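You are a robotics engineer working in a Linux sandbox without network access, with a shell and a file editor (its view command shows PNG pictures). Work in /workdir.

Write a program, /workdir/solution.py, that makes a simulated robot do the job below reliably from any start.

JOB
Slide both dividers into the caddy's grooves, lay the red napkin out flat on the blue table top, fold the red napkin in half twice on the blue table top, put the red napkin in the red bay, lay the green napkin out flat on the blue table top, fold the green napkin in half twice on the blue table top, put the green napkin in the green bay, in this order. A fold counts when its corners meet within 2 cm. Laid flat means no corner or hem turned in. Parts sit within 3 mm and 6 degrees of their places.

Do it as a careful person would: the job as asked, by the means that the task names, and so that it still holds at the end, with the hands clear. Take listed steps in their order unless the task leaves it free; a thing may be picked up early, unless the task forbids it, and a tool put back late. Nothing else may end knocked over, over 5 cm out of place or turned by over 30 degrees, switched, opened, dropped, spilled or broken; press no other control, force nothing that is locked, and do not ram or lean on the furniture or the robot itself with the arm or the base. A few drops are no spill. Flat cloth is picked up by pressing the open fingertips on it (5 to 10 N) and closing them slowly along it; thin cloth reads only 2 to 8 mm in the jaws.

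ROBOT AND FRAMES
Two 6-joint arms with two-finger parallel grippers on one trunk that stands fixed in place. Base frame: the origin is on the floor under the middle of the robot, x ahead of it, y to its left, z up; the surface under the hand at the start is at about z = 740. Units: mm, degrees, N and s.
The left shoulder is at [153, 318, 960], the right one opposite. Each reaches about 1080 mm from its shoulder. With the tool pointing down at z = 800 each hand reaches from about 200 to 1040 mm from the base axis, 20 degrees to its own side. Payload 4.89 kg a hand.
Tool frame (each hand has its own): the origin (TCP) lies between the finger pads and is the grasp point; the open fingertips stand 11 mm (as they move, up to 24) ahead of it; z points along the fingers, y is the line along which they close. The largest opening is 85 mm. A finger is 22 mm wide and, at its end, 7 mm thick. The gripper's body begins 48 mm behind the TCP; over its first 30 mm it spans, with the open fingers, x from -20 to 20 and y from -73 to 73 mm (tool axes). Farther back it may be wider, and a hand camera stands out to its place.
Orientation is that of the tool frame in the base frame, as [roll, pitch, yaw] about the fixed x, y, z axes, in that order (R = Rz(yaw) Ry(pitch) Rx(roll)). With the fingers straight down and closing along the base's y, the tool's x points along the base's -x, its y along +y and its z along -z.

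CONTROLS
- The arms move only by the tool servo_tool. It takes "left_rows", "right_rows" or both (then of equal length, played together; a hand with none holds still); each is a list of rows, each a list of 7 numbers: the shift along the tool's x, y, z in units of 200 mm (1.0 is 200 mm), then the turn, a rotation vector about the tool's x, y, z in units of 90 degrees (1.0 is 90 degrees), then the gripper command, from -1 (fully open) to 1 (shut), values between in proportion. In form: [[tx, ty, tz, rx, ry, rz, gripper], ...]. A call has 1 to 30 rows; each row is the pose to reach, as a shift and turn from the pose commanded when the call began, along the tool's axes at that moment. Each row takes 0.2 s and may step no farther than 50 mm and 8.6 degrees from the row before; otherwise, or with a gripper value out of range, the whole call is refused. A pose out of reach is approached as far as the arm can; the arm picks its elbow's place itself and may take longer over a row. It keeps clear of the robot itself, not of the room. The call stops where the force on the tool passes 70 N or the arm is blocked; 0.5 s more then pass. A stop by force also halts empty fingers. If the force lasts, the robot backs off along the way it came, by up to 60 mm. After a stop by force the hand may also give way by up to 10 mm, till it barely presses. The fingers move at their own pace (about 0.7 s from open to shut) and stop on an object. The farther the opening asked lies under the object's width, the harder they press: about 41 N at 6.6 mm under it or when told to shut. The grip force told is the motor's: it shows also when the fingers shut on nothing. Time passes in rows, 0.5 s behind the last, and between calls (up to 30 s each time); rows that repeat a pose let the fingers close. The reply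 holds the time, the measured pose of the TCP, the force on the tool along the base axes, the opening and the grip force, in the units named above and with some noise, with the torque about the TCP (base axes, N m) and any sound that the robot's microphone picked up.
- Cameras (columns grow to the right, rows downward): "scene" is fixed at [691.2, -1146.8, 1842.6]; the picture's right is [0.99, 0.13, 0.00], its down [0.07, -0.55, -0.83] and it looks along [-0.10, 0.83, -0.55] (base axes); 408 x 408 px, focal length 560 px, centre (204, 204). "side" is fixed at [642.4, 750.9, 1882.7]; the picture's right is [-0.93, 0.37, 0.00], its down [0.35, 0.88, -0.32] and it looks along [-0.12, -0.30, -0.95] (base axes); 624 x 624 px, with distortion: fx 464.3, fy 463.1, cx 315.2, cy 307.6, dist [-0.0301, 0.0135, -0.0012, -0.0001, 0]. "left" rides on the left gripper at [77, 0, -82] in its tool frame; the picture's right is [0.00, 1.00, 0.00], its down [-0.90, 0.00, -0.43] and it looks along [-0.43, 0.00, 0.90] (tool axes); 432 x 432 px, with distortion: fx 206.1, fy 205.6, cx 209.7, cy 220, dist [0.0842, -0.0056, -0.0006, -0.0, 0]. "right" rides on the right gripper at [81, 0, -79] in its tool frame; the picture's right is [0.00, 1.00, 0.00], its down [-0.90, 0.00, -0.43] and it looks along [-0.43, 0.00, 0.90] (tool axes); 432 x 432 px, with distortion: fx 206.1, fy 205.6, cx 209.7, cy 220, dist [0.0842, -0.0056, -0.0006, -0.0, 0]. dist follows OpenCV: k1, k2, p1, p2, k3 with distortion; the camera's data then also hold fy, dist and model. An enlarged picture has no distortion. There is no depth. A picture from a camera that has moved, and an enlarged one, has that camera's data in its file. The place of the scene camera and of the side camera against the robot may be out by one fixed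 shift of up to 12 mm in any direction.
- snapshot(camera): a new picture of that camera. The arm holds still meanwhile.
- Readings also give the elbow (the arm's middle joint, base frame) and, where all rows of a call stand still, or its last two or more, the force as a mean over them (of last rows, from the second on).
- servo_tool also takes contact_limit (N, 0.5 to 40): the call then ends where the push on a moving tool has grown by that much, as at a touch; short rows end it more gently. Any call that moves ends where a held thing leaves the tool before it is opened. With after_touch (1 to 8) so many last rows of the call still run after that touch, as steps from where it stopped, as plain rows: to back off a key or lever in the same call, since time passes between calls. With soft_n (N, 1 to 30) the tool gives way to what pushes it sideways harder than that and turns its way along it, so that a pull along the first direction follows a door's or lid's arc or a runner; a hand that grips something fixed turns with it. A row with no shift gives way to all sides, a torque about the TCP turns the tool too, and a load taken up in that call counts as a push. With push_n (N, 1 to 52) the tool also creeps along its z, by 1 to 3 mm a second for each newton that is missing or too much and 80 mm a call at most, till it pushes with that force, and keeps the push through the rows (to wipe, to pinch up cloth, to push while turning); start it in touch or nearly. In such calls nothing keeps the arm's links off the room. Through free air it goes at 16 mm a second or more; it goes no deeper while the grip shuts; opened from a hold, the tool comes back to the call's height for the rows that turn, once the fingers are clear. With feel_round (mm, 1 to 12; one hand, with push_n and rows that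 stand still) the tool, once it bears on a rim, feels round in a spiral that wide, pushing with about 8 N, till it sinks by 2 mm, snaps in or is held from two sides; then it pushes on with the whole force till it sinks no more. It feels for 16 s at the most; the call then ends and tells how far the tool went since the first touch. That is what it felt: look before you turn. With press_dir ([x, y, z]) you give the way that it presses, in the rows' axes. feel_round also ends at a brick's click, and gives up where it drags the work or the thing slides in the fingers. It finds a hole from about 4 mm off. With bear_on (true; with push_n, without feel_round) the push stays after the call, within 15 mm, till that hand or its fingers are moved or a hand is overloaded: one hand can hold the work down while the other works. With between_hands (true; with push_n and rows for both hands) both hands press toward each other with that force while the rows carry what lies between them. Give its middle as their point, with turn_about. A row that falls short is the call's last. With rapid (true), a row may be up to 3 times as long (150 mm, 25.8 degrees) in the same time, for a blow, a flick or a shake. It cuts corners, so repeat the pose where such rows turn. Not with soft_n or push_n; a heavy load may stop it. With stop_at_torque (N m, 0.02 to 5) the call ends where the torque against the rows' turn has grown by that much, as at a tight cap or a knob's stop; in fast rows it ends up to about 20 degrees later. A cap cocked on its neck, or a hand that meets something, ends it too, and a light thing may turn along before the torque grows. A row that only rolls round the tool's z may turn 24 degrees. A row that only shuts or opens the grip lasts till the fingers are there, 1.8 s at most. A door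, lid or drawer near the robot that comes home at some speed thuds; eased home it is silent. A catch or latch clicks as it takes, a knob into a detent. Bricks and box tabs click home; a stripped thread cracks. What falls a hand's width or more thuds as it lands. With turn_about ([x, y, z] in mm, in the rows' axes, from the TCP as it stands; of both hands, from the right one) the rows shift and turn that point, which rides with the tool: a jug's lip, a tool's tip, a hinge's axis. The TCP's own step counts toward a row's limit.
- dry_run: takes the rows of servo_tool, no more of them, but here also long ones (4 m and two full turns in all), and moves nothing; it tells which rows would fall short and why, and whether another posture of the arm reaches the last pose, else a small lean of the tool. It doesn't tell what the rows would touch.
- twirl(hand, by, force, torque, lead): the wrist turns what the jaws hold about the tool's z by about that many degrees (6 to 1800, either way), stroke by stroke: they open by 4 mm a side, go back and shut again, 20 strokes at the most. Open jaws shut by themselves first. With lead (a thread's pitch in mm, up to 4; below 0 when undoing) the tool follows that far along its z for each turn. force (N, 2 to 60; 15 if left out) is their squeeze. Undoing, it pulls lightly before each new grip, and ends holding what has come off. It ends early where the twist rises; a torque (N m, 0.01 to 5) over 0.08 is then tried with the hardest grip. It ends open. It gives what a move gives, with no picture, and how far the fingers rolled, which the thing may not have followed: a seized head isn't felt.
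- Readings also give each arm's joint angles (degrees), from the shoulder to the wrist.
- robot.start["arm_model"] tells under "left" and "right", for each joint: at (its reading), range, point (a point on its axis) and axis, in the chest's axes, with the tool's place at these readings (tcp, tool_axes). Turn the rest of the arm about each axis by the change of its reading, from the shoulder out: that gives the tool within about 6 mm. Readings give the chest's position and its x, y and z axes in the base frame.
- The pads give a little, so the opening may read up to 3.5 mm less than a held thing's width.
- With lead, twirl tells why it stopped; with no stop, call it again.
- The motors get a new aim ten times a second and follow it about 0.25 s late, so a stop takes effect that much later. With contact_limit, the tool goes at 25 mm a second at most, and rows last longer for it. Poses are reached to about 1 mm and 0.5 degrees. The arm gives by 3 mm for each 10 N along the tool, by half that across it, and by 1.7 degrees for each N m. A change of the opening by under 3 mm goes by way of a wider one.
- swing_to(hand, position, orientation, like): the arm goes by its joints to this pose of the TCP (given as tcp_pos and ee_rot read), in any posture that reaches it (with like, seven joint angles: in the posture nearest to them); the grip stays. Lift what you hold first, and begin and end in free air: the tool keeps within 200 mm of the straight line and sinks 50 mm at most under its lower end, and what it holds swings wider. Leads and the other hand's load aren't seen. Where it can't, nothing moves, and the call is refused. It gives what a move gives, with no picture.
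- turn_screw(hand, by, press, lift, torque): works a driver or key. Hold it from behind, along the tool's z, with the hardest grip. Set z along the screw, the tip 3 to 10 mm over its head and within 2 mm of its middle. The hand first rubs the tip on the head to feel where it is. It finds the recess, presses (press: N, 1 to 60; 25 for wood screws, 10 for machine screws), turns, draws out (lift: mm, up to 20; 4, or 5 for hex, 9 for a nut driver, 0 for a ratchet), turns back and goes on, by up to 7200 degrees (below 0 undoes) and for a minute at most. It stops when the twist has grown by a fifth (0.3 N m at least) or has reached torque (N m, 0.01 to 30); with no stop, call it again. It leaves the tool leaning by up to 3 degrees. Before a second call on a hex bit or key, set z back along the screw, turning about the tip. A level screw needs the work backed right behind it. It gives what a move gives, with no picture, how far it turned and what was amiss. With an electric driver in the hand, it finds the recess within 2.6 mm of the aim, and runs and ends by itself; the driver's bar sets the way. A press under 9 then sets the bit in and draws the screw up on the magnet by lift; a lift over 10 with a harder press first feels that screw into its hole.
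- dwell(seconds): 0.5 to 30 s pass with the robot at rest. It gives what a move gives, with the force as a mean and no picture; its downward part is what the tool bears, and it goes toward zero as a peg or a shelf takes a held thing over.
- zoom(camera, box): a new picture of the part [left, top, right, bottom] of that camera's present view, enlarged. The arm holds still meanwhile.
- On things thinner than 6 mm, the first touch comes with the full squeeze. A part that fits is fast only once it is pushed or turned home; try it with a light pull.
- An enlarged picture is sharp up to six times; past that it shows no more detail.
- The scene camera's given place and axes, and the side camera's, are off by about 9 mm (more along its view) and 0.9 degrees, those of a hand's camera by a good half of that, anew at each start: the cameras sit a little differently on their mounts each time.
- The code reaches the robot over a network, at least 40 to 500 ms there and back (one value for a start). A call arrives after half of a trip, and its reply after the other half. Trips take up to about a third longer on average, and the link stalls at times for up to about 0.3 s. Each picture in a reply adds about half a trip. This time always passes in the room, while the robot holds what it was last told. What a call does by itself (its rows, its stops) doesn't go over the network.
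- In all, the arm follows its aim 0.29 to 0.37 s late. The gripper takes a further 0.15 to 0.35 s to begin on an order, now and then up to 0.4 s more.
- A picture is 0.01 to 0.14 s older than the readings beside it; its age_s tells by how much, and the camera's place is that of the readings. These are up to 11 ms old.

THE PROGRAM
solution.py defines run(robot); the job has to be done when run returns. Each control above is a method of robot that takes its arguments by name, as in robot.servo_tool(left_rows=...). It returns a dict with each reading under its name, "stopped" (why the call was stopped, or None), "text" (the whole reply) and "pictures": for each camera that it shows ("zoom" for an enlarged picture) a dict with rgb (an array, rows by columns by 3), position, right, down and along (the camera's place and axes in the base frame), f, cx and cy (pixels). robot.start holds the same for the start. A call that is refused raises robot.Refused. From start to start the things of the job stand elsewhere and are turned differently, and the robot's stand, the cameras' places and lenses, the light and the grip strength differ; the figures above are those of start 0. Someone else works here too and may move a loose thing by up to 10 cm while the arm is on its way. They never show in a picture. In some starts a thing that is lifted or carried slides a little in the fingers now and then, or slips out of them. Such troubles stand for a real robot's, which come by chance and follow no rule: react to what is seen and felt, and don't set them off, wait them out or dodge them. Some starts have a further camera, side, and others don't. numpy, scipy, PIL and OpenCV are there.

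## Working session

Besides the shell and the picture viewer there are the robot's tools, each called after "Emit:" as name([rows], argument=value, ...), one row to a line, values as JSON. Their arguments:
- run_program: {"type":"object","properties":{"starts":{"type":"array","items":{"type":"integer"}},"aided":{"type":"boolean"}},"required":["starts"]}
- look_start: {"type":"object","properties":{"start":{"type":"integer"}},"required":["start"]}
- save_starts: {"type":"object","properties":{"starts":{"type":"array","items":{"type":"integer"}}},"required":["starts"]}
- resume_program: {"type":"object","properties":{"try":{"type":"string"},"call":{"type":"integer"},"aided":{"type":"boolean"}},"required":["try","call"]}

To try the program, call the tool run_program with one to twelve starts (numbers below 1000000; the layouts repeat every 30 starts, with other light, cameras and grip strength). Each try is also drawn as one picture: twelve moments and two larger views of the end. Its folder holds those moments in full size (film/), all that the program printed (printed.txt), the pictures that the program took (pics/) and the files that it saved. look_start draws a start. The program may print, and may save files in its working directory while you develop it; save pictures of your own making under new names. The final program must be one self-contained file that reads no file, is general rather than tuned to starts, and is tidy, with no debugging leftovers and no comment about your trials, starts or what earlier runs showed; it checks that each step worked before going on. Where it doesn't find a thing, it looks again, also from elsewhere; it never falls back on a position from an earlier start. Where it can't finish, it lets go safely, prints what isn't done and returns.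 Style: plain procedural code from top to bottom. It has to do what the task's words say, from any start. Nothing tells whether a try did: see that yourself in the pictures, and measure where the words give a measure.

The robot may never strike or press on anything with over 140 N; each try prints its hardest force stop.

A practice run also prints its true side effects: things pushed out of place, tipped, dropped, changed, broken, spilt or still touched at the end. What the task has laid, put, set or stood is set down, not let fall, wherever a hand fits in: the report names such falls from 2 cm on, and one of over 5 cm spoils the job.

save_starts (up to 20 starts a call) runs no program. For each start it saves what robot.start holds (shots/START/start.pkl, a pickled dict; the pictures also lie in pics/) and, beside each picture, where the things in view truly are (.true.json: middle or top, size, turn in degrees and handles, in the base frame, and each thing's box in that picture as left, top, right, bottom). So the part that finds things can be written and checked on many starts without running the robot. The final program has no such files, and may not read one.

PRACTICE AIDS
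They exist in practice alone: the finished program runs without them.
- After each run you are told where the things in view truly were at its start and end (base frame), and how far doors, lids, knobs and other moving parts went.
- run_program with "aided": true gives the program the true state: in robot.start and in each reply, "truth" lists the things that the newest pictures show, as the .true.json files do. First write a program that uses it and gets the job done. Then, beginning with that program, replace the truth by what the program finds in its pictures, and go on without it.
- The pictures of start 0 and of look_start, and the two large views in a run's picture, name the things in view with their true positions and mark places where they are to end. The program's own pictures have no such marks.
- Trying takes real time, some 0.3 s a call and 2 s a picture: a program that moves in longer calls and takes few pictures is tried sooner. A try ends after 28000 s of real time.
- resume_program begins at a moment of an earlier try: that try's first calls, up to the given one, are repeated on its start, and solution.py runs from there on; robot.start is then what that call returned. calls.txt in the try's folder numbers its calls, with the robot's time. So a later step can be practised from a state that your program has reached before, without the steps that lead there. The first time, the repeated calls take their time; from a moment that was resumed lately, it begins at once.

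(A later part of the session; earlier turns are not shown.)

```bash
cd /workdir; cat src/h_napkin.py
```

```text
# ---------------------------------------------------------------- laying a napkin out

LANE = 365  # the napkins are laid out along this line, clear of the caddy
PATIENCE = 2800  # after so many seconds no new attempt at a napkin is begun


def find_napkin(colour):
    """Find a napkin on the table and look at it closely. Returns the view, or None."""
    for attempt in range(3):
        view = survey(attempt)
        view = view and cloth_view(view['picture'], colour, *world['table'], 2.0)
        if view:
            low, high = view['outline'].min(0), view['outline'].max(0)
            view = look('left', colour, (low + high) / 2, (high - low).max() + 80)
        if view:
            return view
    return None


def corner_spot(hand, corner, inset, yaw, least_lean=0):
    """A pinch across a corner's diagonal in which the inner finger stays this far from the tip."""
    point = corner['tip'] + inset * towards(corner['inward'])
    # A hand at the end of its reach leans so that both fingertips stay level.
    along = towards(yaw) @ unit(point - SHOULDER[hand][:2])
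    need = max(lean_needed(hand, vec(point, world['z'] + 10)), least_lean)
    lean = need / along * towards(yaw) if abs(along) > 0.75 else vec(0, 0)
    return spot(point + np.clip(lean / 2, -6, 6), wrist_yaw(hand, point, yaw), -towards(corner['inward']), lean)


def cramped(corner):
    """Whether a corner lies too near to the left shoulder for that hand to press steadily."""
    return norm(corner['tip'] + 45 * towards(corner['inward']) - SHOULDER['left'][:2]) < 425


def far_end(view, origin):
    """The corner of the napkin that is farthest from a point, with the lengths of its hems that lie free."""
    tip = view['outline'][np.argmax(norm(view['outline'] - origin))]
    for corner in find_corners(view):
        if norm(corner['tip'] - tip) < 25 and corner['score'] > 0.75:
            return dict(corner, hems=hem_lengths(view, corner))
    return dict(end_at(view, tip), hems=vec(0, 0))


def first_corner(view):
    """The corner that lies most freely, or else the point of the heap that is farthest from the robot."""
    corners = [dict(corner, hems=hem_lengths(view, corner)) for corner in find_corners(view) if corner['score'] > 0.74]
    return max([corner for corner in corners if corner['hems'].min() > 35 and not cramped(corner)],
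               key=lambda corner: min(corner['hems'].min(), 100) / 100 + trueness(view, corner, 35, 35) + corner['score'],
               default=far_end(view, SHOULDER['left'][:2]))


def draw_out(colour, corner):
    """Draw a corner out from under the folds of the heap. Returns it where it lies then, or None."""
    inward = towards(corner['inward'])
    start = corner['tip'] + 30 * inward
    end = np.clip(start - 70 * inward, world['table'][0] + (70, 330), world['table'][1] - 70)
    yaw = wrist_yaw('left', start, corner['inward'] + 90)
    shove(spot(start, yaw), [spot(end, yaw)], 4)
    view = look('left', colour, end + 60 * inward, 320)
    show('drawn', view)
    corners = [other for other in find_corners(view) if norm(other['tip'] - end + 30 * inward) < 25] if view else []
    return dict(corners[0], hems=hem_lengths(view, corners[0])) if corners else None


def first_hold(corner):
    """Where to take a corner: how far along its right and its left hem, and how much the fingers turn from its diagonal."""
    right, left = corner['hems']
    if max(right, left) > 88:
        return (58, 18, -45) if right > left + 15 else (16, 52, 45)
    return (62, 22, 0) if right > 50 else (40, 40, 0)


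def find_tail(colour, corner, shaken):
    """Trail the napkin from one corner after another until it lies at full length. Returns its far end, or None."""
    for attempt in range(3):
        along, inside, twist = first_hold(corner)
        length = norm(vec(NAPKIN - along, NAPKIN - inside)) - 21
        point = corner['tip'] + along * towards(corner['inward'] - 45) + inside * towards(corner['inward'] + 45)
        trace('note', f'g{along}/{inside}/{twist}')
        if not pinch({'left': spot(point, wrist_yaw('left', point, corner['inward'] + 90 + twist))}, 36, 2):
            return None
        view = trail('left', length, twist, shaken or attempt > 0) and look('right', colour, (500, 290), 360, 45)
        if not view:
            return None
        show('kite', view)
        corner = far_end(view, aim['left'][:2])
        found = norm(corner['tip'] - aim['left'][:2])
        trace('note', 'L%d' % found, corner['hems'].round())
        if found > 280 or attempt == 2:
            return dict(corner, gap=np.clip(found, 230, length) - 66, twist=twist)
        park('right')
        set_free('left', twist)
    return None


def find_apex(colour, tail):
    """Take the tail too and lay the napkin down as a triangle. Returns the corner at its top, or None."""
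    z, half = world['z'], tail['gap'] / 2
    if not pinch({'right': corner_spot('right', tail, 76, tail['inward'] - 90)}, 52):
        return None
    if not carry({'left': [to(by=(-15, -25, 100)), to((760, 310 + half), z + 260, tail['twist']), to((760, 330 + half))],
                  'right': [to(z=z + 100), to((760, 330 - half), z + 260, 0)]}, 35):
        return None
    for x, y, height in ((770, 330, 260), (770, 330, 228), (725, 330, 197), (500, 335, 150), (450, 340, 100), (400, 345, 20), (385, 345, 6)):
        if not carry({'left': [to((x, y + half), z + height)], 'right': [to((x, y - half), z + height)]}, 30):
            return None
    go('left', to(opening=30), to(by=(0, 0, 60)))
    view = look('left', colour, (505, 380), 360)
    show('triangle', view)
    if not view:
        return None
    top = view['outline'][np.argmax(view['outline'][:, 0])]
    apexes = [corner for corner in find_corners(view) if corner['score'] > 0.7 and corner['tip'][0] > top[0] - 35]
    apexes.sort(key=lambda apex: -apex['tip'][int(tail['twist'] > 0)])
    apexes += [corner for corner in [hem_corner(view, top)] if corner and corner['short'] < 8 and corner['skew'] < 0.3]
    apexes.append(dict(end_at(view, top), blunt=True))
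    trace('apexes', apexes)
    return next((apex for apex in apexes if 165 < norm(apex['tip'] - aim['right'][:2]) < 310), None)


def take_apex(apex):
    """Pinch the corner at the triangle's top. Where two layers lie there, a short pinch takes the upper one alone."""
    trace('note', 'blunt' if apex.get('blunt') else 'sharp')
    if norm(apex['tip'] - aim['right'][:2]) < 240:
        go('right', to(by=(0, 0, 4), lean=(15, 8)))
    if not apex.get('blunt'):
        spots = {'left': corner_spot('left', apex, 67, apex['inward'] + 90)}
        caught = pinch(spots, 42)
        if not caught or reading('left', 'gripper_width') < 2.45:
            return caught
        trace('note', 'double%s' % reading('left', 'gripper_width'))
        unpinch(spots, 48)
        go('left', to(by=(0, 0, 20)))
    return pinch({'left': corner_spot('left', apex, 75, apex['inward'] + 90)}, 30)


def hang_up(gap, x, turn):
    """Lift two corners and bring them side by side. The fingers end turned by this angle, away from each other."""
    between = aim['left'][:2] - aim['right'][:2]
    swing = wrap(90 - heading(between))
    pivot = 'left' if turn > 90 and swing > 0 else 'right'
    between = np.clip(norm(between), min(180, gap - 6), gap - 6) * towards(90 - swing / 2)
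    ways = {}
    for hand, side in HANDS.items():
        yaw = wrap(-side * turn, aim[hand][3] + swing - 90, 180)
        ways[hand] = [to(aim[pivot][:2] + side * between * (hand != pivot), world['z'] + 125, aim[hand][3] + swing / 2 * (turn > 90)),
                      to((x, LANE + side * gap / 2), world['z'] + 320, yaw, (0, 0))]
    return carry(ways, 35)


def lay_out(gap, far):
    """Hang the napkin from two corners and draw it over the table, so that these end at its far side or at its near side."""
    if far:
        turn, start = 45, 400
        way = (-45, 320, -25), (-40, 130, -25), (50, 90, -20), (245, 60, 0), (340, 50, 0), (390, 33, 0)
    else:
        turn, start = 135, 720
        way = (440, 320, 0), (435, 275, 0), (325, 225, 0), (175, 60, 0), (125, 33, 0)
    z, edge = world['z'], world['table'][0][0]
    outward = {hand: towards(side * turn) for hand, side in HANDS.items()}
    drag = {hand: [to((edge + ahead, LANE + side * gap / 2), z + height, lean=(lean, 0)) for ahead, height, lean in way]
            for hand, side in HANDS.items()}
    # The hands draw inward as they land, so that the tips that hang from the fingers fall outward.
    land = {hand: [to(), to(by=vec(-24 * out, -25)), to(), to(by=vec(24 * out, -3))] for hand, out in outward.items()}
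    if not (hang_up(gap, start, turn) and carry(drag, 30) and carry(land, 12)):
        return False
    smooth_out(outward, 58, 10 if far else -10)
    return True


def spread_out(colour, view, shaken):
    """Starting from one free corner, get hold of the opposite one, then of one beside that, and lay the napkin out."""
    corner = first_corner(view)
    trace('note', 'hems%s t%.2f/%.2f' % (corner['hems'].round(), trueness(view, corner, 30, 60), trueness(view, corner, 60, 30)))
    if corner['hems'].max() > 0 and max(trueness(view, corner, 30, 60), trueness(view, corner, 60, 30)) < 0.42:
        corner = draw_out(colour, corner)
    tail = corner and find_tail(colour, corner, shaken)
    apex = tail and find_apex(colour, tail)
    if tail and not apex and aim['left'][6] > 5:
        park('left')
        go('right', to(z=world['z'] + 160))
    return bool(apex) and take_apex(apex) and lay_out(196, far=True)


def hold_of(pair):
    """How the hands take a pair of corners, with a figure for how awkward that is."""
    hem = pair[0]['tip'] - pair[1]['tip']
    far = abs(wrap(heading(hem) - 90)) < 55
    swing = wrap(90 - heading(hem if far else -hem))
    corners, spots = dict(zip(HANDS, pair if far else pair[::-1])), {}
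    for hand, corner in corners.items():
        yaw = wrap(corner['inward'] + 90, -HANDS[hand] * (45 if far else 135) - swing - 90, 180)
        if abs(yaw - wrist_middle(hand, corner['tip'] + 67 * towards(corner['inward']))) > 170:
            yaw -= 180 * np.sign(yaw)
        # Where the left arm reaches over the right hand, that one leans out of its way.
        spots[hand] = corner_spot(hand, corner, 67, yaw, 16 if hand == 'right' and swing > 50 else 0)
    lean = lean_needed('right', vec(spots['right']['point'], world['z']))
    flaws = sum(corner['short'] / 15 + 0.4 * ('sharp' not in corner) + 3 * max(0, 0.7 - corner['true']) for corner in pair)
    return dict(spots=spots, far=far, swing=swing, gap=np.clip(norm(hem) - 92, 178, 202),
                possible=lean < (24 if spots['right']['lean'].any() else 5) and -100 < swing < 112,
                awkward=flaws + abs(norm(hem) - NAPKIN) / 20 + abs(swing) / 200 + lean / 40 + 0.5 * cramped(corners['left']) + 0.2 * far)


def lay_again(hold):
    """Take the spread napkin by two corners and lay it out anew."""
    trace('note', '%s%d/%.1f/lean%d' % ('FAR' if hold['far'] else 'NEAR', hold['swing'], hold['awkward'], norm(hold['spots']['right']['lean'])))
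    move({hand: [to(place['point'] + (0, 30 * HANDS[hand]), world['z'] + 200, place['yaw'])] for hand, place in hold['spots'].items()})
    return pinch(hold['spots'], 42) and lay_out(hold['gap'], hold['far'])


def uncurl(corner, lowest):
    """Take a corner that stands up and bend its crease the other way. Returns whether there was such a corner."""
    z, inward = world['z'], towards(corner['inward'])
    hinge = corner['tip'] + max(corner['short'], 12) * inward
    yaw = wrap(corner['inward'] - 90, -90, 180)
    go('left', to(hinge + 8 * inward, z + 70, yaw, (0, 0), 44), to(z=z + 35))
    settle('left', within=0.7)
    go('left', to(z=z + 3 - tip_rise(44)), step=8)
    go('left', to(hinge + inward, z + 3, opening=0), to(), to(), to(), step=2)
    caught = holds_cloth('left')
    trace('uncurl', '%s^%s' % (reading('left', 'gripper_width'), lowest))
    if caught:
        arc = [to(hinge + ahead * inward, z + height) for ahead, height in ((20, 32), (45, 42), (75, 25))]
        go('left', *arc, to(hinge + 85 * inward, z + lowest), to(), *arc[::-1], to(opening=24), to(), to(hinge - 15 * inward), step=10)
    go('left', to(z=z + 60))
    return caught


def iron_out(corner):
    """Hold the cloth with one fingertip and stroke a corner that is turned up outward with the other."""
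    inward = towards(corner['inward'])
    point = corner['tip'] + (30 + 2 * corner['short']) * inward
    place = spot(point, wrap(corner['inward'] - 90, -90, 180), -inward)
    if hover({'left': place}, 4):
        openings = np.arange(4, min(32 + 2 * corner['short'], 85), 3)
        go('left', *finger_path(place, [4], 1.5), step=4)
        go('left', *[dict(waypoint, lean=2 * -inward) for waypoint in finger_path(place, openings, 1)], to(), to())
        go('left', to(by=(0, 0, 40), lean=(0, 0)), step=15)
    trace('note', 'I')


def stroke_down(corner, height):
    """Come down on a corner that is turned under while moving inward, so that its tip falls outward."""
    z, inward = world['z'], towards(corner['inward'])
    top = corner['tip'] + (corner['short'] + 4) * inward
    go('left', to(top - 12 * inward, z + 70, wrap(corner['inward'], -90, 180), (0, 0), 6), to(z=z + height + 8))
    settle('left', within=0.7)
    go('left', to(top, z + height), to(top + 18 * inward, z + 0.75 * height), to(top + 40 * inward, z - 1), step=3)
    go('left', to(top + 5 * inward), to(by=(0, 0, 40)), step=8)
    trace('note', 'S')


def hem_height(view, corner):
    """How high the two hems lie just behind a corner that ends short."""
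    go('left', to(by=vec(90 * towards(wrap(corner['inward'] + 90, 90 if corner['tip'][0] > 600 else -90, 180)), 0)))
    pictures = view['picture'], photo('left', square(corner['tip'] + 30 * towards(corner['inward']), 140, world['z']))
    show('side', view)
    along, inside = np.mgrid[0:24, 3:12].reshape(2, -1, 1)
    return np.mean([height_of(pictures, corner['tip'] + (along + 1.6 * corner['short']) * towards(corner['inward'] + turn)
                              + inside * towards(corner['inward'] - turn)) for turn in (-45, 45)])


def tip_height(whole, view, corner):
    """How high a corner's tip stands, by how much farther it juts out in the slanting view of the whole napkin."""
    inward, camera = towards(corner['inward']), whole['picture']['position']
    slant = (camera[:2] - corner['tip']) @ inward / (camera[2] - world['z'])
    return ((view['outline'] @ inward).min() - (whole['outline'] @ inward).min()) / max(slant, 0.3)


def lies_out(view, corner):
    """Whether a corner's tip is out in the open. A blunt one that ends short is turned under."""
    sharp = any(other['score'] > 0.82 and norm(other['tip'] - corner['tip']) < 16 for other in find_corners(view))
    return corner['short'] + (0 if sharp else 1.5 + 15 * corner['skew']) < 11.5


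def mend_corner(colour, whole, place, highest):
    """Turn a corner of the spread napkin out and down if need be. Returns whether it lies flat, and the whole view."""
    near, inward, ironed, bends = place['tip'], place['inward'], False, iter((8, 4, 2))
    for attempt in range(4):
        view = whole and look('left', colour, near + 46 * towards(inward), 240, wrist_yaw('left', near, inward))
        corner = view and hem_corner(view, near)
        show('corner', view); trace('corner', corner)
        if not corner or corner['short'] > 42:
            return False, whole
        out, short, rise = lies_out(view, corner), corner['short'], tip_height(whole, view, corner)
        trace('note', '^%.0f' % rise)
        if attempt == 3 or (out and rise < highest and (ironed or short < 7)):
            break
        if rise < 10 and short > 11.5 and hem_height(view, corner) > 4.9:
            stroke_down(corner, 9)
        elif rise < 10 and (short > 7 or not out) and not ironed:
            iron_out(corner)
            ironed = True
        else:
            uncurl(corner, next(bends))
        whole = look('left', colour, whole['middle'], 400)
    return out, whole


def mend_corners(colour, view):
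    """See to all four corners of a spread napkin. Returns whether they lie flat, and a new view of it."""
    middle, all_flat = view['middle'], True
    # The far right corner ends on top of the folded napkin, where nothing holds it down.
    for place, highest in zip(box_corners(view, -45, 45, 135, -135), (11, 11, 4.5, 11)):
        flat, view = mend_corner(colour, view, place, highest)
        all_flat &= flat
    return all_flat, look('left', colour, middle, 400)


def is_box(view, axis, sizes, over, under, fill=0.93):
    """Whether the napkin's outline fills a box of about these sizes."""
    view['box'] = box = fit_box(view, axis)
    trace('box', box, view['area'] * NAPKIN ** 2 / np.prod(box[2]))
    fits = ((box[2] < vec(sizes) + over) & (box[2] > vec(sizes) - under)).all()
    return fits and view['area'] * NAPKIN ** 2 > fill * np.prod(box[2])


def box_corners(view, *turns):
    """Corners of the box round a spread napkin, by the headings that lead inward from them."""
    middle, axis, sizes = view['box']
    return [dict(tip=middle - norm(sizes) / 2 * towards(axis + turn), inward=axis + turn) for turn in turns]


def is_smooth(view):
    """Whether the napkin lies open in the lane as a square without ridges."""
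    square = is_box(view, 0, (NAPKIN, NAPKIN), 15, 12) and view['area'] > 0.96
    trace('note', 'r%d' % ((rumple(view) > 0.15).sum() / 100))
    middle, axis, _ = view['box']
    return square and (rumple(view) > 0.15).sum() < 4500 and abs(axis) < 15 and (abs(middle - (595, LANE)) < (85, 45)).all()


def lay_flat(colour):
    """Lay a napkin out flat. Returns a view of it, or None."""
    again = 0
    for attempt in range(30):
        view = find_napkin(colour)
        show('heap' if not view or view['area'] < 0.7 else 'laid', view)
        if not view:
            return None
        if is_smooth(view):
            flat, view = mend_corners(colour, view)
            show('flat', view)
            if not view:
                continue
            if flat and is_smooth(view):
                return view
        if world['reply']['clock'] > PATIENCE:
            break
        holds = [hold for hold in map(hold_of, sound_pairs(view)) if hold['possible'] and view['area'] > 0.56]
        again = again + 1 if holds and again < 6 else 0
        if again:
            laid = lay_again(min(holds, key=lambda hold: hold['awkward']))
        else:
            laid = spread_out(colour, view, attempt > 0)
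        if not laid:
            put_down()
    return None
```

```bash
cd /workdir; cat /tmp/i.py; cat src/i_fold.py src/j_job.py; cat src/dev.py; cat e_fold.py e064.py
```

```text
import sys; sys.argv=['x']; __name__='m'; exec(open('/workdir/views.py').read()); exec(open('/tmp/h.py').read())
import io,contextlib
with contextlib.redirect_stdout(io.StringIO()): exec(open('/tmp/f.py').read())
TR=D
def spread(c): c=np.array(c,float); return norm(c[:,None]-c).max()
def feats(v):
    is_smooth(v); return 'bite(NL,NR,FR,FL) %s rum %4d size %s'%([int(round(norm(v['outline']-k['tip']).min())) for k in box_corners(v,-45,45,135,-135)],(rumple(v)>.15).sum(),v['box'][2].round())
rows=[]; PK=[]
for run in ('065','066'):
    for f in files(run,'strip'):
        dd=f.rsplit('/',1)[0]; n=int(f.split('/')[-1][:2]); fl=glob.glob(dd+'/%02d_flat.pkl'%(n-1))
        nxt=lambda t:[g for g in sorted(glob.glob(dd+'/*_%s.pkl'%t)) if n<int(g.split('/')[-1][:2])<n+10]
        if not fl or not nxt('bay'): continue
        d=load(fl[0]); v=cloth_view(d['picture'],d['colour'],d['box'][0],d['box'][1]); s=feats(v)
        p=load(nxt('packet')[0]); pv=cloth_view(p['picture'],p['colour'],p['box'][0],p['box'][1]); b=load(nxt('bay')[-1]); bv=bay_view(b['picture'],b['colour'])
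        rows.append((spread(b['truth'][0]),dd[14:]+d['colour'][0],s,fit_box(pv,0)[2].round(),fit_box(bv,0)[2].round())); PK.append((rows[-1][1],pv,bv,p['truth'][0],b['truth'][0]))
for s in TR:
    Z,pic=setup('067_start%d'%s); pos=[vec(json.load(open(f[:-4]+'.json'))['position']) for f in Z]
    bays=[i for i in range(len(Z)-1) if all(abs(pos[i+k][1]-45)<15 and abs(pos[i+k][2]-981)<6 for k in (0,1)) and norm(pos[i]-pos[i+1])<15]
    for i in bays:
        col='red' if pos[i][0]<550 else 'green'
        j=max(k for k in range(i) if abs(pos[k][2]-1085)<6 and abs(pos[k][1]-365)<12 and abs(pos[k-1][2]-1105)<6)
        v=cloth_view(pic(Z[j-1]),col,vec(330,120),vec(830,620)); k=max(k for k in range(j,i) if abs(pos[k][2]-1043)<10 and abs(pos[k][1]-120)<15)-1
        pv=cloth_view(pic(Z[k]),col,vec(380,570),vec(680,850)); bv=bay_view(pic(Z[i+1]),col); t=TR[s][col=='green']
        rows.append((spread(t),'067_start%d'%s+col[0],feats(v),fit_box(pv,0)[2].round(),fit_box(bv,0)[2].round())); PK.append((rows[-1][1],pv,bv,None,t))
for r in sorted(rows,key=lambda r:r[0]): print('%4.1f'%r[0],*r[1:])
for _,pv,bv,_,_ in PK: pv.pop('picture',None)
pickle.dump(PK,open('/tmp/pk.pkl','wb'))
# ---------------------------------------------------------------- folding and stowing

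BENCH = 735  # along this line the left hand can lie low beside the table's edge


def fold_once(colour, view):
    """Pinch the flat napkin up along its middle and lay it over. Returns a view of the strip, or None."""
    left, right = midline(view)
    axis = heading(left - right)
    left, right = left - 14 * towards(axis), right + 14 * towards(axis)
    trace('fold 1 at', left, right)
    if not pinch({'left': spot(left, axis - 180), 'right': spot(right, axis)}, 36, 1):
        return None
    gap, edge = norm(left - right), world['table'][0][0]
    if not carry(abreast(gap, ((left + right) / 2, 165, axis), ((edge - 30, LANE), 165, 90, -25, 0)), 25):
        return None
    state('hang 1')
    way = [((edge + ahead, LANE), height, 90, lean, 0)
           for ahead, height, lean in ((-20, 30, -25), (15, 18, -25), (185, 12, -25), (265, 12, -14), (285, 9, -12))]
    if not carry(abreast(gap, *way), 18):
        return None
    go_all(HANDS, to(opening=20, by=(0, 0, 4)), to(), to(by=(8, 0, 3)), to(by=(25, 0, 2)), to(by=(5, 0, 50)), step=8)
    park('right')
    view = look('left', colour, (edge + 230, LANE), 380)
    show('strip', view); state('strip')
    return view if view and is_box(view, 90, (NAPKIN + 6, NAPKIN / 2 + 5), 9, 14) else None


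def release(hand):
    """Open a leaning hand a little and draw it back along its fingers."""
    back = -told[hand][1][:, 2]
    go(hand, to(opening=16), to(), to(), to(by=30 * back), step=6)
    go(hand, to(by=40 * back), to(z=world['z'] + 130, lean=(0, 0)))


def clamp(point, least):
    """With the hand lying low beside the table, bring one finger up under the cloth's end and shut the other on it."""
    z, lean = world['z'], 60
    along, across = towards(lean - 90), towards(lean)

    def lower_tip_at(ahead, height, opening):
        x, height = vec(point[0] + ahead, z + height) + tip_rise(opening) * along + opening / 2 * across
        return to((x, point[1]), height, opening=opening)

    stopped = go('left', to(z=z + 170, opening=80), to(point - (50, 0), z + 150, 90, (0, 0)), to(z=z + 80, lean=(lean, 0)),
                 lower_tip_at(-70, -45, 80), lower_tip_at(-10, -45, 80))
    if not stopped:
        settle('left', within=1.0)
        stopped = go('left', lower_tip_at(0, -38, 80), lower_tip_at(0, 1, 50), step=6, contact_limit=12)
    state('lifted')
    if not stopped:
        tighten(['left'], go('left', to(), *[lower_tip_at(0, 1, opening) for opening in range(42, -1, -7)], to(), to(), to()))
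    state('clamped')
    trace('note', 's%s' % reading('left', 'gripper_width'))
    if not stopped and least < reading('left', 'gripper_width') < 14:
        return True
    go('left', to(opening=max(aim['left'][6], 40)), to(), to(), to(by=(-60, 0, 0)), step=8)
    go('left', to(z=z + 170, lean=(0, 0)))
    return False


def align_strip(colour, goal):
    """Shove the strip till it lies straight at the goal, one end over the table's edge. Returns a view of it, or None."""
    for attempt in range(5):
        view = look('left', colour, goal + (20, 0), 360)
        show('along', view); state('along')
        if not view or not is_box(view, 0, (NAPKIN - 30, NAPKIN / 2 + 8), (60, 20), (60, 20), 0.85):
            break
        middle, axis, sizes = view['box']
        middle, bent = middle + (sizes[0] - NAPKIN - 6) / 2 * towards(axis), (rumple(view) > 0.15).sum()
        trace('note', 'a%d r%d' % (axis, bent / 100), (middle - goal).round())
        if bent > 9000 and attempt < 2:
            end = middle + 105 * towards(axis)
            shove(spot(end, axis), [spot(vec(min(end[0] + 35, goal[0] + 135), end[1]), axis / 2)], 84)
        elif abs(axis) > 5 or (abs(middle - goal) > (8, 18)).any():
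            shove(spot(middle - 40 * towards(axis), axis - 90), [spot(goal - (40, 0), -90)], 84)
        else:
            return view
    return None


def hem_offset(view, ahead):
    """How far the strip's left hem lies from its middle line, at a place this far along it."""
    middle, axis, _ = view['box']
    offsets = view['outline'] - middle
    near = abs(offsets @ towards(axis) - ahead) < 20
    return np.percentile(offsets[near] @ towards(axis + 90), 75) - 3


def fold_twice(colour, view):
    """Slide the strip's end over the table's edge, take it there and lay it on the other end. Returns a view of the packet."""
    z, edge, inset = world['z'], world['table'][0][0], 58
    middle, axis, _ = view['box']
    goal = vec(edge + 127, BENCH + inset - NAPKIN / 4)
    way = (548, LANE + 20), (500, 490), goal + (18, -100), goal + (10, 0), goal
    shove(spot(middle, axis - 90), [spot(place, -90) for place in way], 84)
    for _ in range(3):
        view = align_strip(colour, goal)
        if not view:
            return None
        middle, axis, sizes = view['box']
        along, across = towards(axis), towards(axis + 90)
        corner = middle + (sizes[0] / 2 - 3) * along + hem_offset(view, 105) * across
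        point = middle + (hem_offset(view, -105) - inset) * across
        point += (edge - 7 - point[0]) / along[0] * along
        trace('turn', corner, point, axis, sizes)
        if not clamp(point, 1.3):
            continue
        # The upper layers go a little beyond the lower ones, since they fall back when laid in the bay.
        end = corner - (NAPKIN + 3.5 - (corner - point) @ along) * along - (inset - 3) * across
        way = [to(point + part * (end - point), z + rise, 90 + 2 * axis * part, (lean, 0))
               for part, rise, lean in ((0.06, 45, 55), (0.2, 90, 35), (0.45, 122, 5), (0.72, 105, -20), (0.92, 58, -35), (1, 22, -35))]
        if all(carry({'left': [waypoint]}, 15) for waypoint in way):
            release('left')
        else:
            go('left', to(opening=40), to(), to(z=z + 170, lean=(0, 0)))
        view = look('left', colour, corner - 75 * (along + across), 260)
        show('packet', view); state('packet')
        if view and is_packet(view, 0):
            return view
    return None


def is_packet(view, axis, fill=0.96):
    return is_box(view, axis, (NAPKIN / 2 + 5, NAPKIN / 2 + 5), 11, 11, fill)


def align_packet(colour, goal):
    """Shove the packet till its four corners jut out over the table's edge. Returns whether they do."""
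    for _ in range(3):
        view = look('left', colour, goal, 260)
        show('edge', view); state('shoved')
        if not view or not is_packet(view, 45, 0.85):
            break
        middle, axis, _ = view['box']
        trace('note', 'a%d' % axis, (middle - goal).round())
        if abs(axis - 45) < 8 and (abs(middle - goal) < (7, 10)).all():
            return True
        shove(spot(middle, axis + 135), [spot(goal, 180)], 64)
    return False


def lay_in_bay(colour, point, length):
    """Lift the clamped packet off the table and lay it in its bay. Returns whether it stayed in the hand till then."""
    z, inward = world['z'], towards(0)
    arc = [to(point + length * (1 - towards(pitch)[0]) * inward, z + length * towards(pitch)[1], lean=(90 - pitch) * inward)
           for pitch in (32, 48, 65)]
    turn = wrap(world['caddy'][3], -90, 180)
    far = bay_middle(world['caddy'], colour)[:2] + 110 * towards(turn - 45)
    way = [to(far - back * length * towards(turn - 45), z + 8 + max(height * length, 20), turn + 45, 30 * back * towards(turn - 45))
           for back, height in ((0, 1.35), (0, 1.35), (0, 1), (0.19, 0.9), (0.43, 0.7), (0.67, 0.45), (0.86, 0.24), (0.96, 0))]
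    if not (carry({'left': [*arc, to(point + length * inward, z + length + 70, lean=(0, 0))]}, 25)
            and carry({'left': [to((far[0], 330)), *way[:2]]}, 30) and carry({'left': way[2:]}, 15)):
        return False
    state('in')
    release('left')
    return True


def look_into_bay(colour):
    return bay_view(photo_from_above('left', bay_middle(world['caddy'], colour)[:2], 260), colour)


def lies_in_bay(colour):
    """A view of the napkin if it lies folded in its bay, or None."""
    view = look_into_bay(colour)
    show('bay', None); state('bay')
    return view if view and is_box(view, wrap(world['caddy'][3], -90, 180), (NAPKIN / 2 + 5,) * 2, 22, 18, 0.93) else None


def pat_down(view):
    """Press the folded napkin's four corners flat in the bay."""
    corner, = box_corners(view, -45)
    go('left', to(corner['tip'] + 17 * towards(corner['inward']), world['z'] + 90, corner['inward'], opening=0))
    go('left', to(z=world['caddy'][2] + 25))
    go('left', to(z=world['caddy'][2]), step=4, contact_limit=5)
    go('left', to(), to(), to(by=(0, 0, 20)), step=8)
    go('left', to(z=world['z'] + 130))


def stow(colour, view):
    """Take the folded napkin by its four corners and lay it in its bay. Returns whether it lies there."""
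    point, diagonal, bite = vec(world['table'][0][0] - 7, BENCH), NAPKIN / 2 * np.sqrt(2), 30
    check_caddy()
    trace('caddy', world['caddy'])
    corner, = box_corners(view, -135)
    start, yaw = corner['tip'] + 89 * towards(corner['inward']), corner['inward'] + 180
    way = [spot(point + offset, 180) for offset in ((120, -20), (95, 0), (55, 0))]
    shove(spot(start, yaw), [spot(start - (50, 0), yaw), *way], 64)
    for _ in range(3):
        if not align_packet(colour, point + (diagonal / 2 - bite, 0)):
            break
        if clamp(point, 2.5):
            view = lay_in_bay(colour, point, diagonal - bite) and lies_in_bay(colour)
            if view:
                pat_down(view)
            return bool(view and lies_in_bay(colour))
    return False


def cloth_in_caddy(colour):
    """Where a napkin lies in its bay or elsewhere on the caddy, or None."""
    view = look_into_bay(colour)
    if view and view['area'] > 0.06:
        return view['middle']
    view = caddy_view()
    tint = felt_colour(view['rgb'], colour)
    checks = (tint > 0.12) & (tint < 0.5) & view['seen'] & (beyond_caddy(view['places']) < 0)
    checks = ndimage.binary_opening(checks, np.ones((3, 3)))
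    checks &= ndimage.maximum_filter(view['rgb'][..., 2] > 0.75 * view['rgb'][..., 1], 5)
    checks &= ndimage.maximum_filter(abs(tint) < 0.08, 13)
    return np.median(view['places'][checks], axis=0) if checks.sum() > 400 else None


def fish_out(colour):
    """If a napkin lies in or on the caddy, pinch it up and lay it on the table."""
    for shift in (0, 25, -25):
        middle = cloth_in_caddy(colour)
        if middle is None:
            return
        bay = min((bay_middle(world['caddy'], other)[:2] for other in SIDE), key=lambda place: norm(place - middle))
        go('left', to(z=max(aim['left'][2], world['z'] + 110)),
           to(bay + np.clip(middle + shift - bay, -35, 35), world['z'] + 110, -90, opening=56))
        go('left', to(z=world['caddy'][2] - 1 - tip_rise(56)), step=5, contact_limit=6)
        level = aim['left'][2] + tip_rise(56)
        go('left', *[to(z=level - tip_rise(opening), opening=opening) for opening in range(50, -1, -5)], to(), to())
        if holds_cloth('left'):
            go('left', to(z=world['z'] + 430), step=20)
        put_down()


# ---------------------------------------------------------------- the job

def tried(step, *arguments):
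    """The result of a step, or None if it broke off with an error."""
    try:
        return step(*arguments)
    except Exception as error:
        print(f'{step.__name__} broke off: {error!r}')
        import traceback; trace('ERROR', traceback.format_exc())
        for hand in HANDS:
            take_stock(hand)
        return None


def fold_and_stow(colour):
    """Lay a napkin out, fold it twice and put it in its bay, from the beginning again if a step fails."""
    for _ in range(6):
        flat = tried(lay_flat, colour)
        strip = flat and tried(fold_once, colour, flat)
        packet = strip and tried(fold_twice, colour, strip)
        if packet and tried(stow, colour, packet):
            return True
        put_down()
        if world['reply']['clock'] > PATIENCE:
            break
        if packet or not find_napkin(colour):
            fish_out(colour)
    return False


def clear_hands():
    """Set down whatever the hands still hold and take them out of the way."""
    for hand in HANDS:
        if aim[hand][6] < 5 and holds(hand, THICK):
            set_divider_down(hand, (540, 330), -90 * HANDS[hand])
    put_down()


def run(robot):
    world['robot'], world['reply'] = robot, robot.start
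    for hand in HANDS:
        take_stock(hand)
        note_camera(hand, robot.start['pictures'][hand])
    steps = [('find the table and the caddy', find_bearings),
             ('slide a divider into the groove beside the red bay', fit_divider, 'red', []),
             ('slide a divider into the groove beside the green bay', fit_divider, 'green', ['red']),
             ('lay out, fold and stow the red napkin', fold_and_stow, 'red'),
             ('lay out, fold and stow the green napkin', fold_and_stow, 'green')]
    while steps and tried(*steps[0][1:]):
        print('Done:', steps.pop(0)[0])
    tried(clear_hands)
    for step in steps:
        print('Not done:', step[0])


import time, pickle, os, re
T0 = time.time()
V = {}
_play = play
class Timeout(BaseException): pass
def play(paths, **options):
    if world['reply']['clock'] > V.get('cap', 1e9) or time.time() - T0 > V.get('wall', 1e9): raise Timeout()
    r = _play(paths, **options)
    if r and 'as was asked' not in r:
        log('   STOP', round(world['reply']['clock'], 1), r, '|', ' | '.join(l for l in world['reply']['text'].split('\n') if 'reach' in l or 'stops so far' in l)[:300])
    return r
_photo = photo
PICS = []
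def photo(hand, points=None):
    p = _photo(hand, points)
    PICS.append(p); return p
def begin(robot):
    world['robot'] = robot; world['reply'] = robot.start
    if 'left_tcp_pos' not in world['reply']: world['reply'] = robot.dwell(seconds=0.5)
    for h in HANDS:
        take_stock(h)
        if aim[h][6] < 12: aim[h][6] = 0
        note_camera(h, robot.start['pictures'].get(h) or robot.snapshot(camera=h)['pictures'][h])
_log = open('log.txt', 'w')
def log(*a): print(*a, file=_log, flush=True)
np.set_printoptions(precision=1, suppress=True, linewidth=200, legacy='1.25')
def things(name): return [t for t in world['reply'].get('truth', []) if t['name'] == name]
def nap():
    t = things(V.get('colour', 'red') + ' napkin')
    return (np.array(t[0]['own_corners']).astype(int).tolist(), t[0]['lies_open'], t[0]['top_z']) if t else None
def trace(tag, *a):
    log(round(world['reply']['clock']), f'[{round(time.time()-T0)}]', tag, *[np.round(v, 2) if isinstance(v, (float, np.ndarray)) else v for v in a])
    if tag in ('divider', 'probe'): log('      truth', [(t['centre'], t['yaw'], t.get('tilt')) for t in things('divider')])
    if tag in ('carried', 'shut'): log('      ', nap())
SHOWN = []
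def show(tag, view):
    world['reply'] = world['robot'].dwell(seconds=0.5)
    SHOWN.append(tag); name = f'{len(SHOWN):02d}_{tag}'
    pickle.dump(dict(picture=PICS[-1], colour=V.get('colour'), truth=nap(), world={k: v for k, v in world.items() if k not in ('robot', 'reply', 'empty caddy')}, box=view and (view['origin'], view['places'][-1, -1]), aim=dict(aim)), open(name + '.pkl', 'wb'))
    trace('VIEW ' + name, view and round(view['area'], 2), view and [(c['tip'].round().tolist(), round(c['inward']), round(c['score'], 2)) for c in find_corners(view)]); log('      ', nap())
def restore(path):
    d = pickle.load(open('/workdir/runs/' + path, 'rb')); world.update(d['world']); V['colour'] = d['colour']; return d
def run_number(): return int(re.findall(r'start(\d+)', os.getcwd())[-1])
def peek(tag, centre, size=110, hand='left'):
    show(tag, look(hand, V['colour'], centre, size, aim[hand][3])); print(tag, nap())
def spread_of():
    t = nap()
    if not t: return None
    c = np.array(t[0], float); d = norm(c[:, None] - c[None])
    return np.sort(d[np.triu_indices(4, 1)]).round().tolist(), t[1], t[2]
def state(tag): log('STATE', round(world['reply']['clock']), tag, *((nap()[0], spread_of()[0][-1], nap()[2]) if nap() else ()), [reading(h, 'gripper_width') for h in HANDS if aim[h][6] < 5])
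SNAPS = []
def snap(tag, hands=HANDS):
    for h in hands:
        p = _photo(h, [aim[h][:3] + vec(i, j, k) for i in (-35, 35) for j in (-35, 35) for k in (-5, 45)])
        SNAPS.append(tag); cv2.imwrite(f'snap{len(SNAPS):02d}_{tag}_{h[0]}.png', p['rgb'][..., ::-1])
def dump(colour):
    put_down(); view = find_napkin(colour)
    if view and pinch({'left': spot(view['middle'], 0)}, 60):
        go('left', to(z=1090), to(bay_middle(world['caddy'], colour)[:2]), to(z=790), to(opening=30), to(), to(z=950))
def scene(tag, cams=('scene', 'side'), size=150, at=None):
    t = nap()
    if not t and at is None: return
    c = vec(at) if at is not None else (np.array(t[0], float).mean(0) + aim['left'][:3]) / 2
    for cam in cams:
        if cam not in world.setdefault('fixed', {}):
            try: world['fixed'][cam] = camera_data(world['robot'].snapshot(camera=cam)['pictures'][cam])
            except Exception: world['fixed'][cam] = None
        p = world['fixed'][cam]
        if p is None: continue
        u = project(p, c); half = size * p['f'] / norm(c - p['position']); u = np.clip(u, half, len(p['rgb']) - half)
        shot = world['robot'].zoom(camera=cam, box=[int(v) for v in vec(u - half, u + half)])['pictures']['zoom']
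        im = np.ascontiguousarray(shot['rgb'][..., ::-1])
        for i, q in enumerate(t[0] if t else ()): cv2.putText(im, str(i), tuple(int(k) for k in project(camera_data(shot), vec(q)) + (4, 4)), 0, 0.5, (255, 255, 0), 1)
        SNAPS.append(tag); cv2.imwrite(f'snap{len(SNAPS):02d}_{tag}_{cam}.png', im)
def gather(spots, opening, end):
    move({hand: finger_path(place, [opening], -60) + finger_path(place, [opening], -10) for hand, place in spots.items()})
    settle(*spots, within=1.0)
    move({hand: finger_path(place, [opening], 2.5) for hand, place in spots.items()}, step=4.5)
    depth = {hand: 2.5 + np.clip((7 - reading(hand, 'force')[2]) / 2.5, -4, 2) for hand in spots}
    move({hand: finger_path(place, np.linspace(opening, end, int((opening - end) / 5) + 1), depth[hand]) for hand, place in spots.items()})
    state('gathered')
    move({hand: finger_path(place, [end], -6) + finger_path(place, np.linspace(end, opening, 4), -6) for hand, place in spots.items()})
    state('opened')
    move({hand: finger_path(place, [opening], depth[hand]) for hand, place in spots.items()}, step=4.5)
    move({hand: finger_path(place, np.linspace(opening, 0, int(opening / 5) + 1), depth[hand]) for hand, place in spots.items()})
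def fold2(view, w, two=False, lean=0):
    view['box'] = fit_box(view, 90); left, right = midline(view)
    middle, axis, gap = (left + right) / 2, heading(left - right) % 360, 127
    move(abreast(gap + 40, (middle, 160, axis)))
    spots = {'left': spot(middle + gap / 2 * towards(axis), axis - 180), 'right': spot(middle - gap / 2 * towards(axis), axis)}
    if two: gather(spots, w, 18)
    else: pinch(spots, w, tries=1)
    state('shut'); free = 113 - (w - 76) / 2 - ((w - 18) / 2 if two else 0)
    move(abreast(gap, (middle, free + 37, axis)), step=20); state('hang')
    swing = [(middle + (vec(400, 290) - middle) * part, 150, axis + (90 - axis) * part) for part in np.arange(1, 10) / 9]
    move(abreast(gap, *swing, ((312, 290), 140, 90, -25, 0), ((312, 290), 20, 90, -25, 0)), step=20)
    move(abreast(gap, ((340, 290), 13, 90, -25, 0), ((400, 290), 10, 90, -25, 0), ((372 + free, 290), 8, 90, 0, 0), ((392 + free, 290), 5, 90, lean, 0)), step=15); state('laid')
    go_all(HANDS, to(opening=20, by=(0, 0, 3)), to(), to(by=(0, 0, 25), lean=(0, 0)), to(by=(15, 0, 50)), step=8); park('right')
    view = look('left', V['colour'], (480, 290), 260); show('packet', view); state('packet')
    return view
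def side_photo(centre, z=740):
    go('left', to(vec(centre) + (-20, 150), z + 90, 90, (0, -55), 85)); photo('left', square(centre, 170, z)); go('left', to(z=z + 200, yaw=0, lean=(0, 0)))
def from_strip():
    restore('040_start4/02_strip.pkl'); return look('left', V['colour'], (490, 345), 380)
def regrasp(foot, axis, lean=-25, w=44, gap=127):
    along = towards(axis - 90); s, c = np.sin(np.radians(-lean)), np.cos(np.radians(lean)); L = tuple(lean * along)
    def at(ahead, opening, up=0):  # the outer fingertip lies ahead of the foot, on the table
        shift = opening / 2 * vec(-c, s) + tip_rise(opening) * vec(-s, -c)
        ways = abreast(gap, (foot + (ahead + shift[0]) * along, up + 1.5 + 7 * s + shift[1], axis, *L))
        for way in ways.values(): way[0]['opening'] = opening
        return ways
    def join(*ws): return {h: [p for w_ in ws for p in w_[h]] for h in HANDS}
    move(abreast(gap + 30, (foot + 60 * along, 150, axis, *L)))
    move(join(at(55, w, 30), at(50, w, 3))); settle(*HANDS, within=1.0)
    move(join(at(48, w), at(15, w)), step=6); state('under')
    move(join(*[at(15 - 13 * k / 8, w * (1 - k / 8)) for k in range(1, 9)], at(2, 0), at(2, 0))); state('regrasp')
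    log([reading(h, 'grip_force') for h in HANDS])
def into_bay(colour, foot, axis, free, gap=127, lean=-25):
    along = towards(axis - 90)
    move(abreast(gap, (foot - 30 * along, 60, axis, *(-15 * along)), (foot - 80 * along, free + 20, axis), (foot - 90 * along, free + 90, axis)), step=25); state('hang')
    bay, axis = bay_middle(world['caddy'], colour)[:2], wrap(world['caddy'][3], -90, 180)
    way = [(bay + ahead * towards(axis), height, axis + 90, *(tilt * towards(axis))) for ahead, height, tilt in
           ((-110, free + 90, 0), (-122, free + 30, -10), (-60, free, -20), (-20, 75, lean), (15, 35, lean), (free - 62, 15, lean))]
    move(abreast(gap, way[0]), step=30); move(abreast(gap, *way[1:]), step=15); state('in')
    go_all(HANDS, to(opening=16, by=(0, 0, 2)), to(), to(by=(16, 0, 22)), to(by=(8, 0, 25)), to(by=(0, 0, 80), lean=(0, 0))); park('right')
    show('bay', look('left', colour, bay, 260)); state('bay')
def wedge(hand, foot, along, lean=-25, w=44):
    s, c = np.sin(np.radians(-lean)), np.cos(np.radians(lean)); yaw = wrist_yaw(hand, foot, heading(along) - 90)
    def at(ahead, opening, up=0):
        shift = opening / 2 * vec(-c, s) + tip_rise(opening) * vec(-s, -c)
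        return to(foot + (ahead + shift[0]) * along, world['z'] + up + 1.5 + 7 * s + shift[1], yaw, lean * along, opening)
    go(hand, at(55, w, 100), at(55, w, 30), at(50, w, 3)); settle(hand, within=1.0)
    go(hand, at(48, w), at(15, w), step=6); state('under')
    go(hand, *[at(15 - 13 * k / 8, w * (1 - k / 8)) for k in range(1, 9)], at(2, 0), at(2, 0)); state('regrasp')
def corner_stow(colour, view):
    middle, axis, sizes = fit_box(view, 0); z = world['z']
    tip = middle + sizes[0] / 2 * towards(axis) + sizes[1] / 2 * towards(axis + 90); u = towards(axis + 45)
    foot = tip - 36 * u; wedge('left', foot, u)
    go('left', to(foot - 30 * u, z + 70, lean=-10 * u), to(foot - 110 * u, z + 180, lean=(0, 0)), to(foot - 130 * u, z + 260), step=25); state('hang')
    go('right', to((650, 40), z + 180, -60, (-20, 35))); photo('right', square(foot - 130 * u, 200, z + 60) + square(foot - 130 * u, 200, z + 260)); park('right')
    bay = bay_middle(world['caddy'], colour)[:2]; u = towards(wrap(world['caddy'][3], -90, 180) + 45)
    go('left', to(bay - 115 * u, z + 260, heading(u) - 90), step=30)
    go('left', *[to(bay + a * u, z + h) for a, h in ((-110, 205), (-70, 175), (-10, 120), (45, 60), (80, 16))], step=15); state('in')
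    go('left', to(opening=16, by=(0, 0, 2)), to(), to(by=vec(5 * u, 25)), to(by=(0, 0, 90)))
    show('bay', look('left', colour, bay, 260)); state('bay')
def run(robot):
    begin(robot); n = run_number(); V['wall'] = 2150
    ok = find_bearings(); trace('bearings', ok, world['caddy'], world['table'].tolist())
    try:
        home = []
        for c in SIDE:
            ok = fit_divider(c, home); trace('fitted', c, ok); home += [c] * ok
        V['colour'] = 'red'; dump('red')
        V['colour'] = 'green'; V['quick'] = 1
        V['shake'] = (None, ((60, 0, 0), (1, 1, -1, -1) * 2), ((70, 0, 0), (1, -1) * 4), ((0, 0, 70), (1, -1) * 4))[n % 4]
        log('VARIANT', V)
        while True:
            view = lay_flat('green')
            trace('note', 'SMOOTH\n' if view else 'FAILED')
            if not view: break
            V['grab'] = (40, 40, 0)
            if not spread_out('green', view): put_down()
    except Timeout: print('cap')
```

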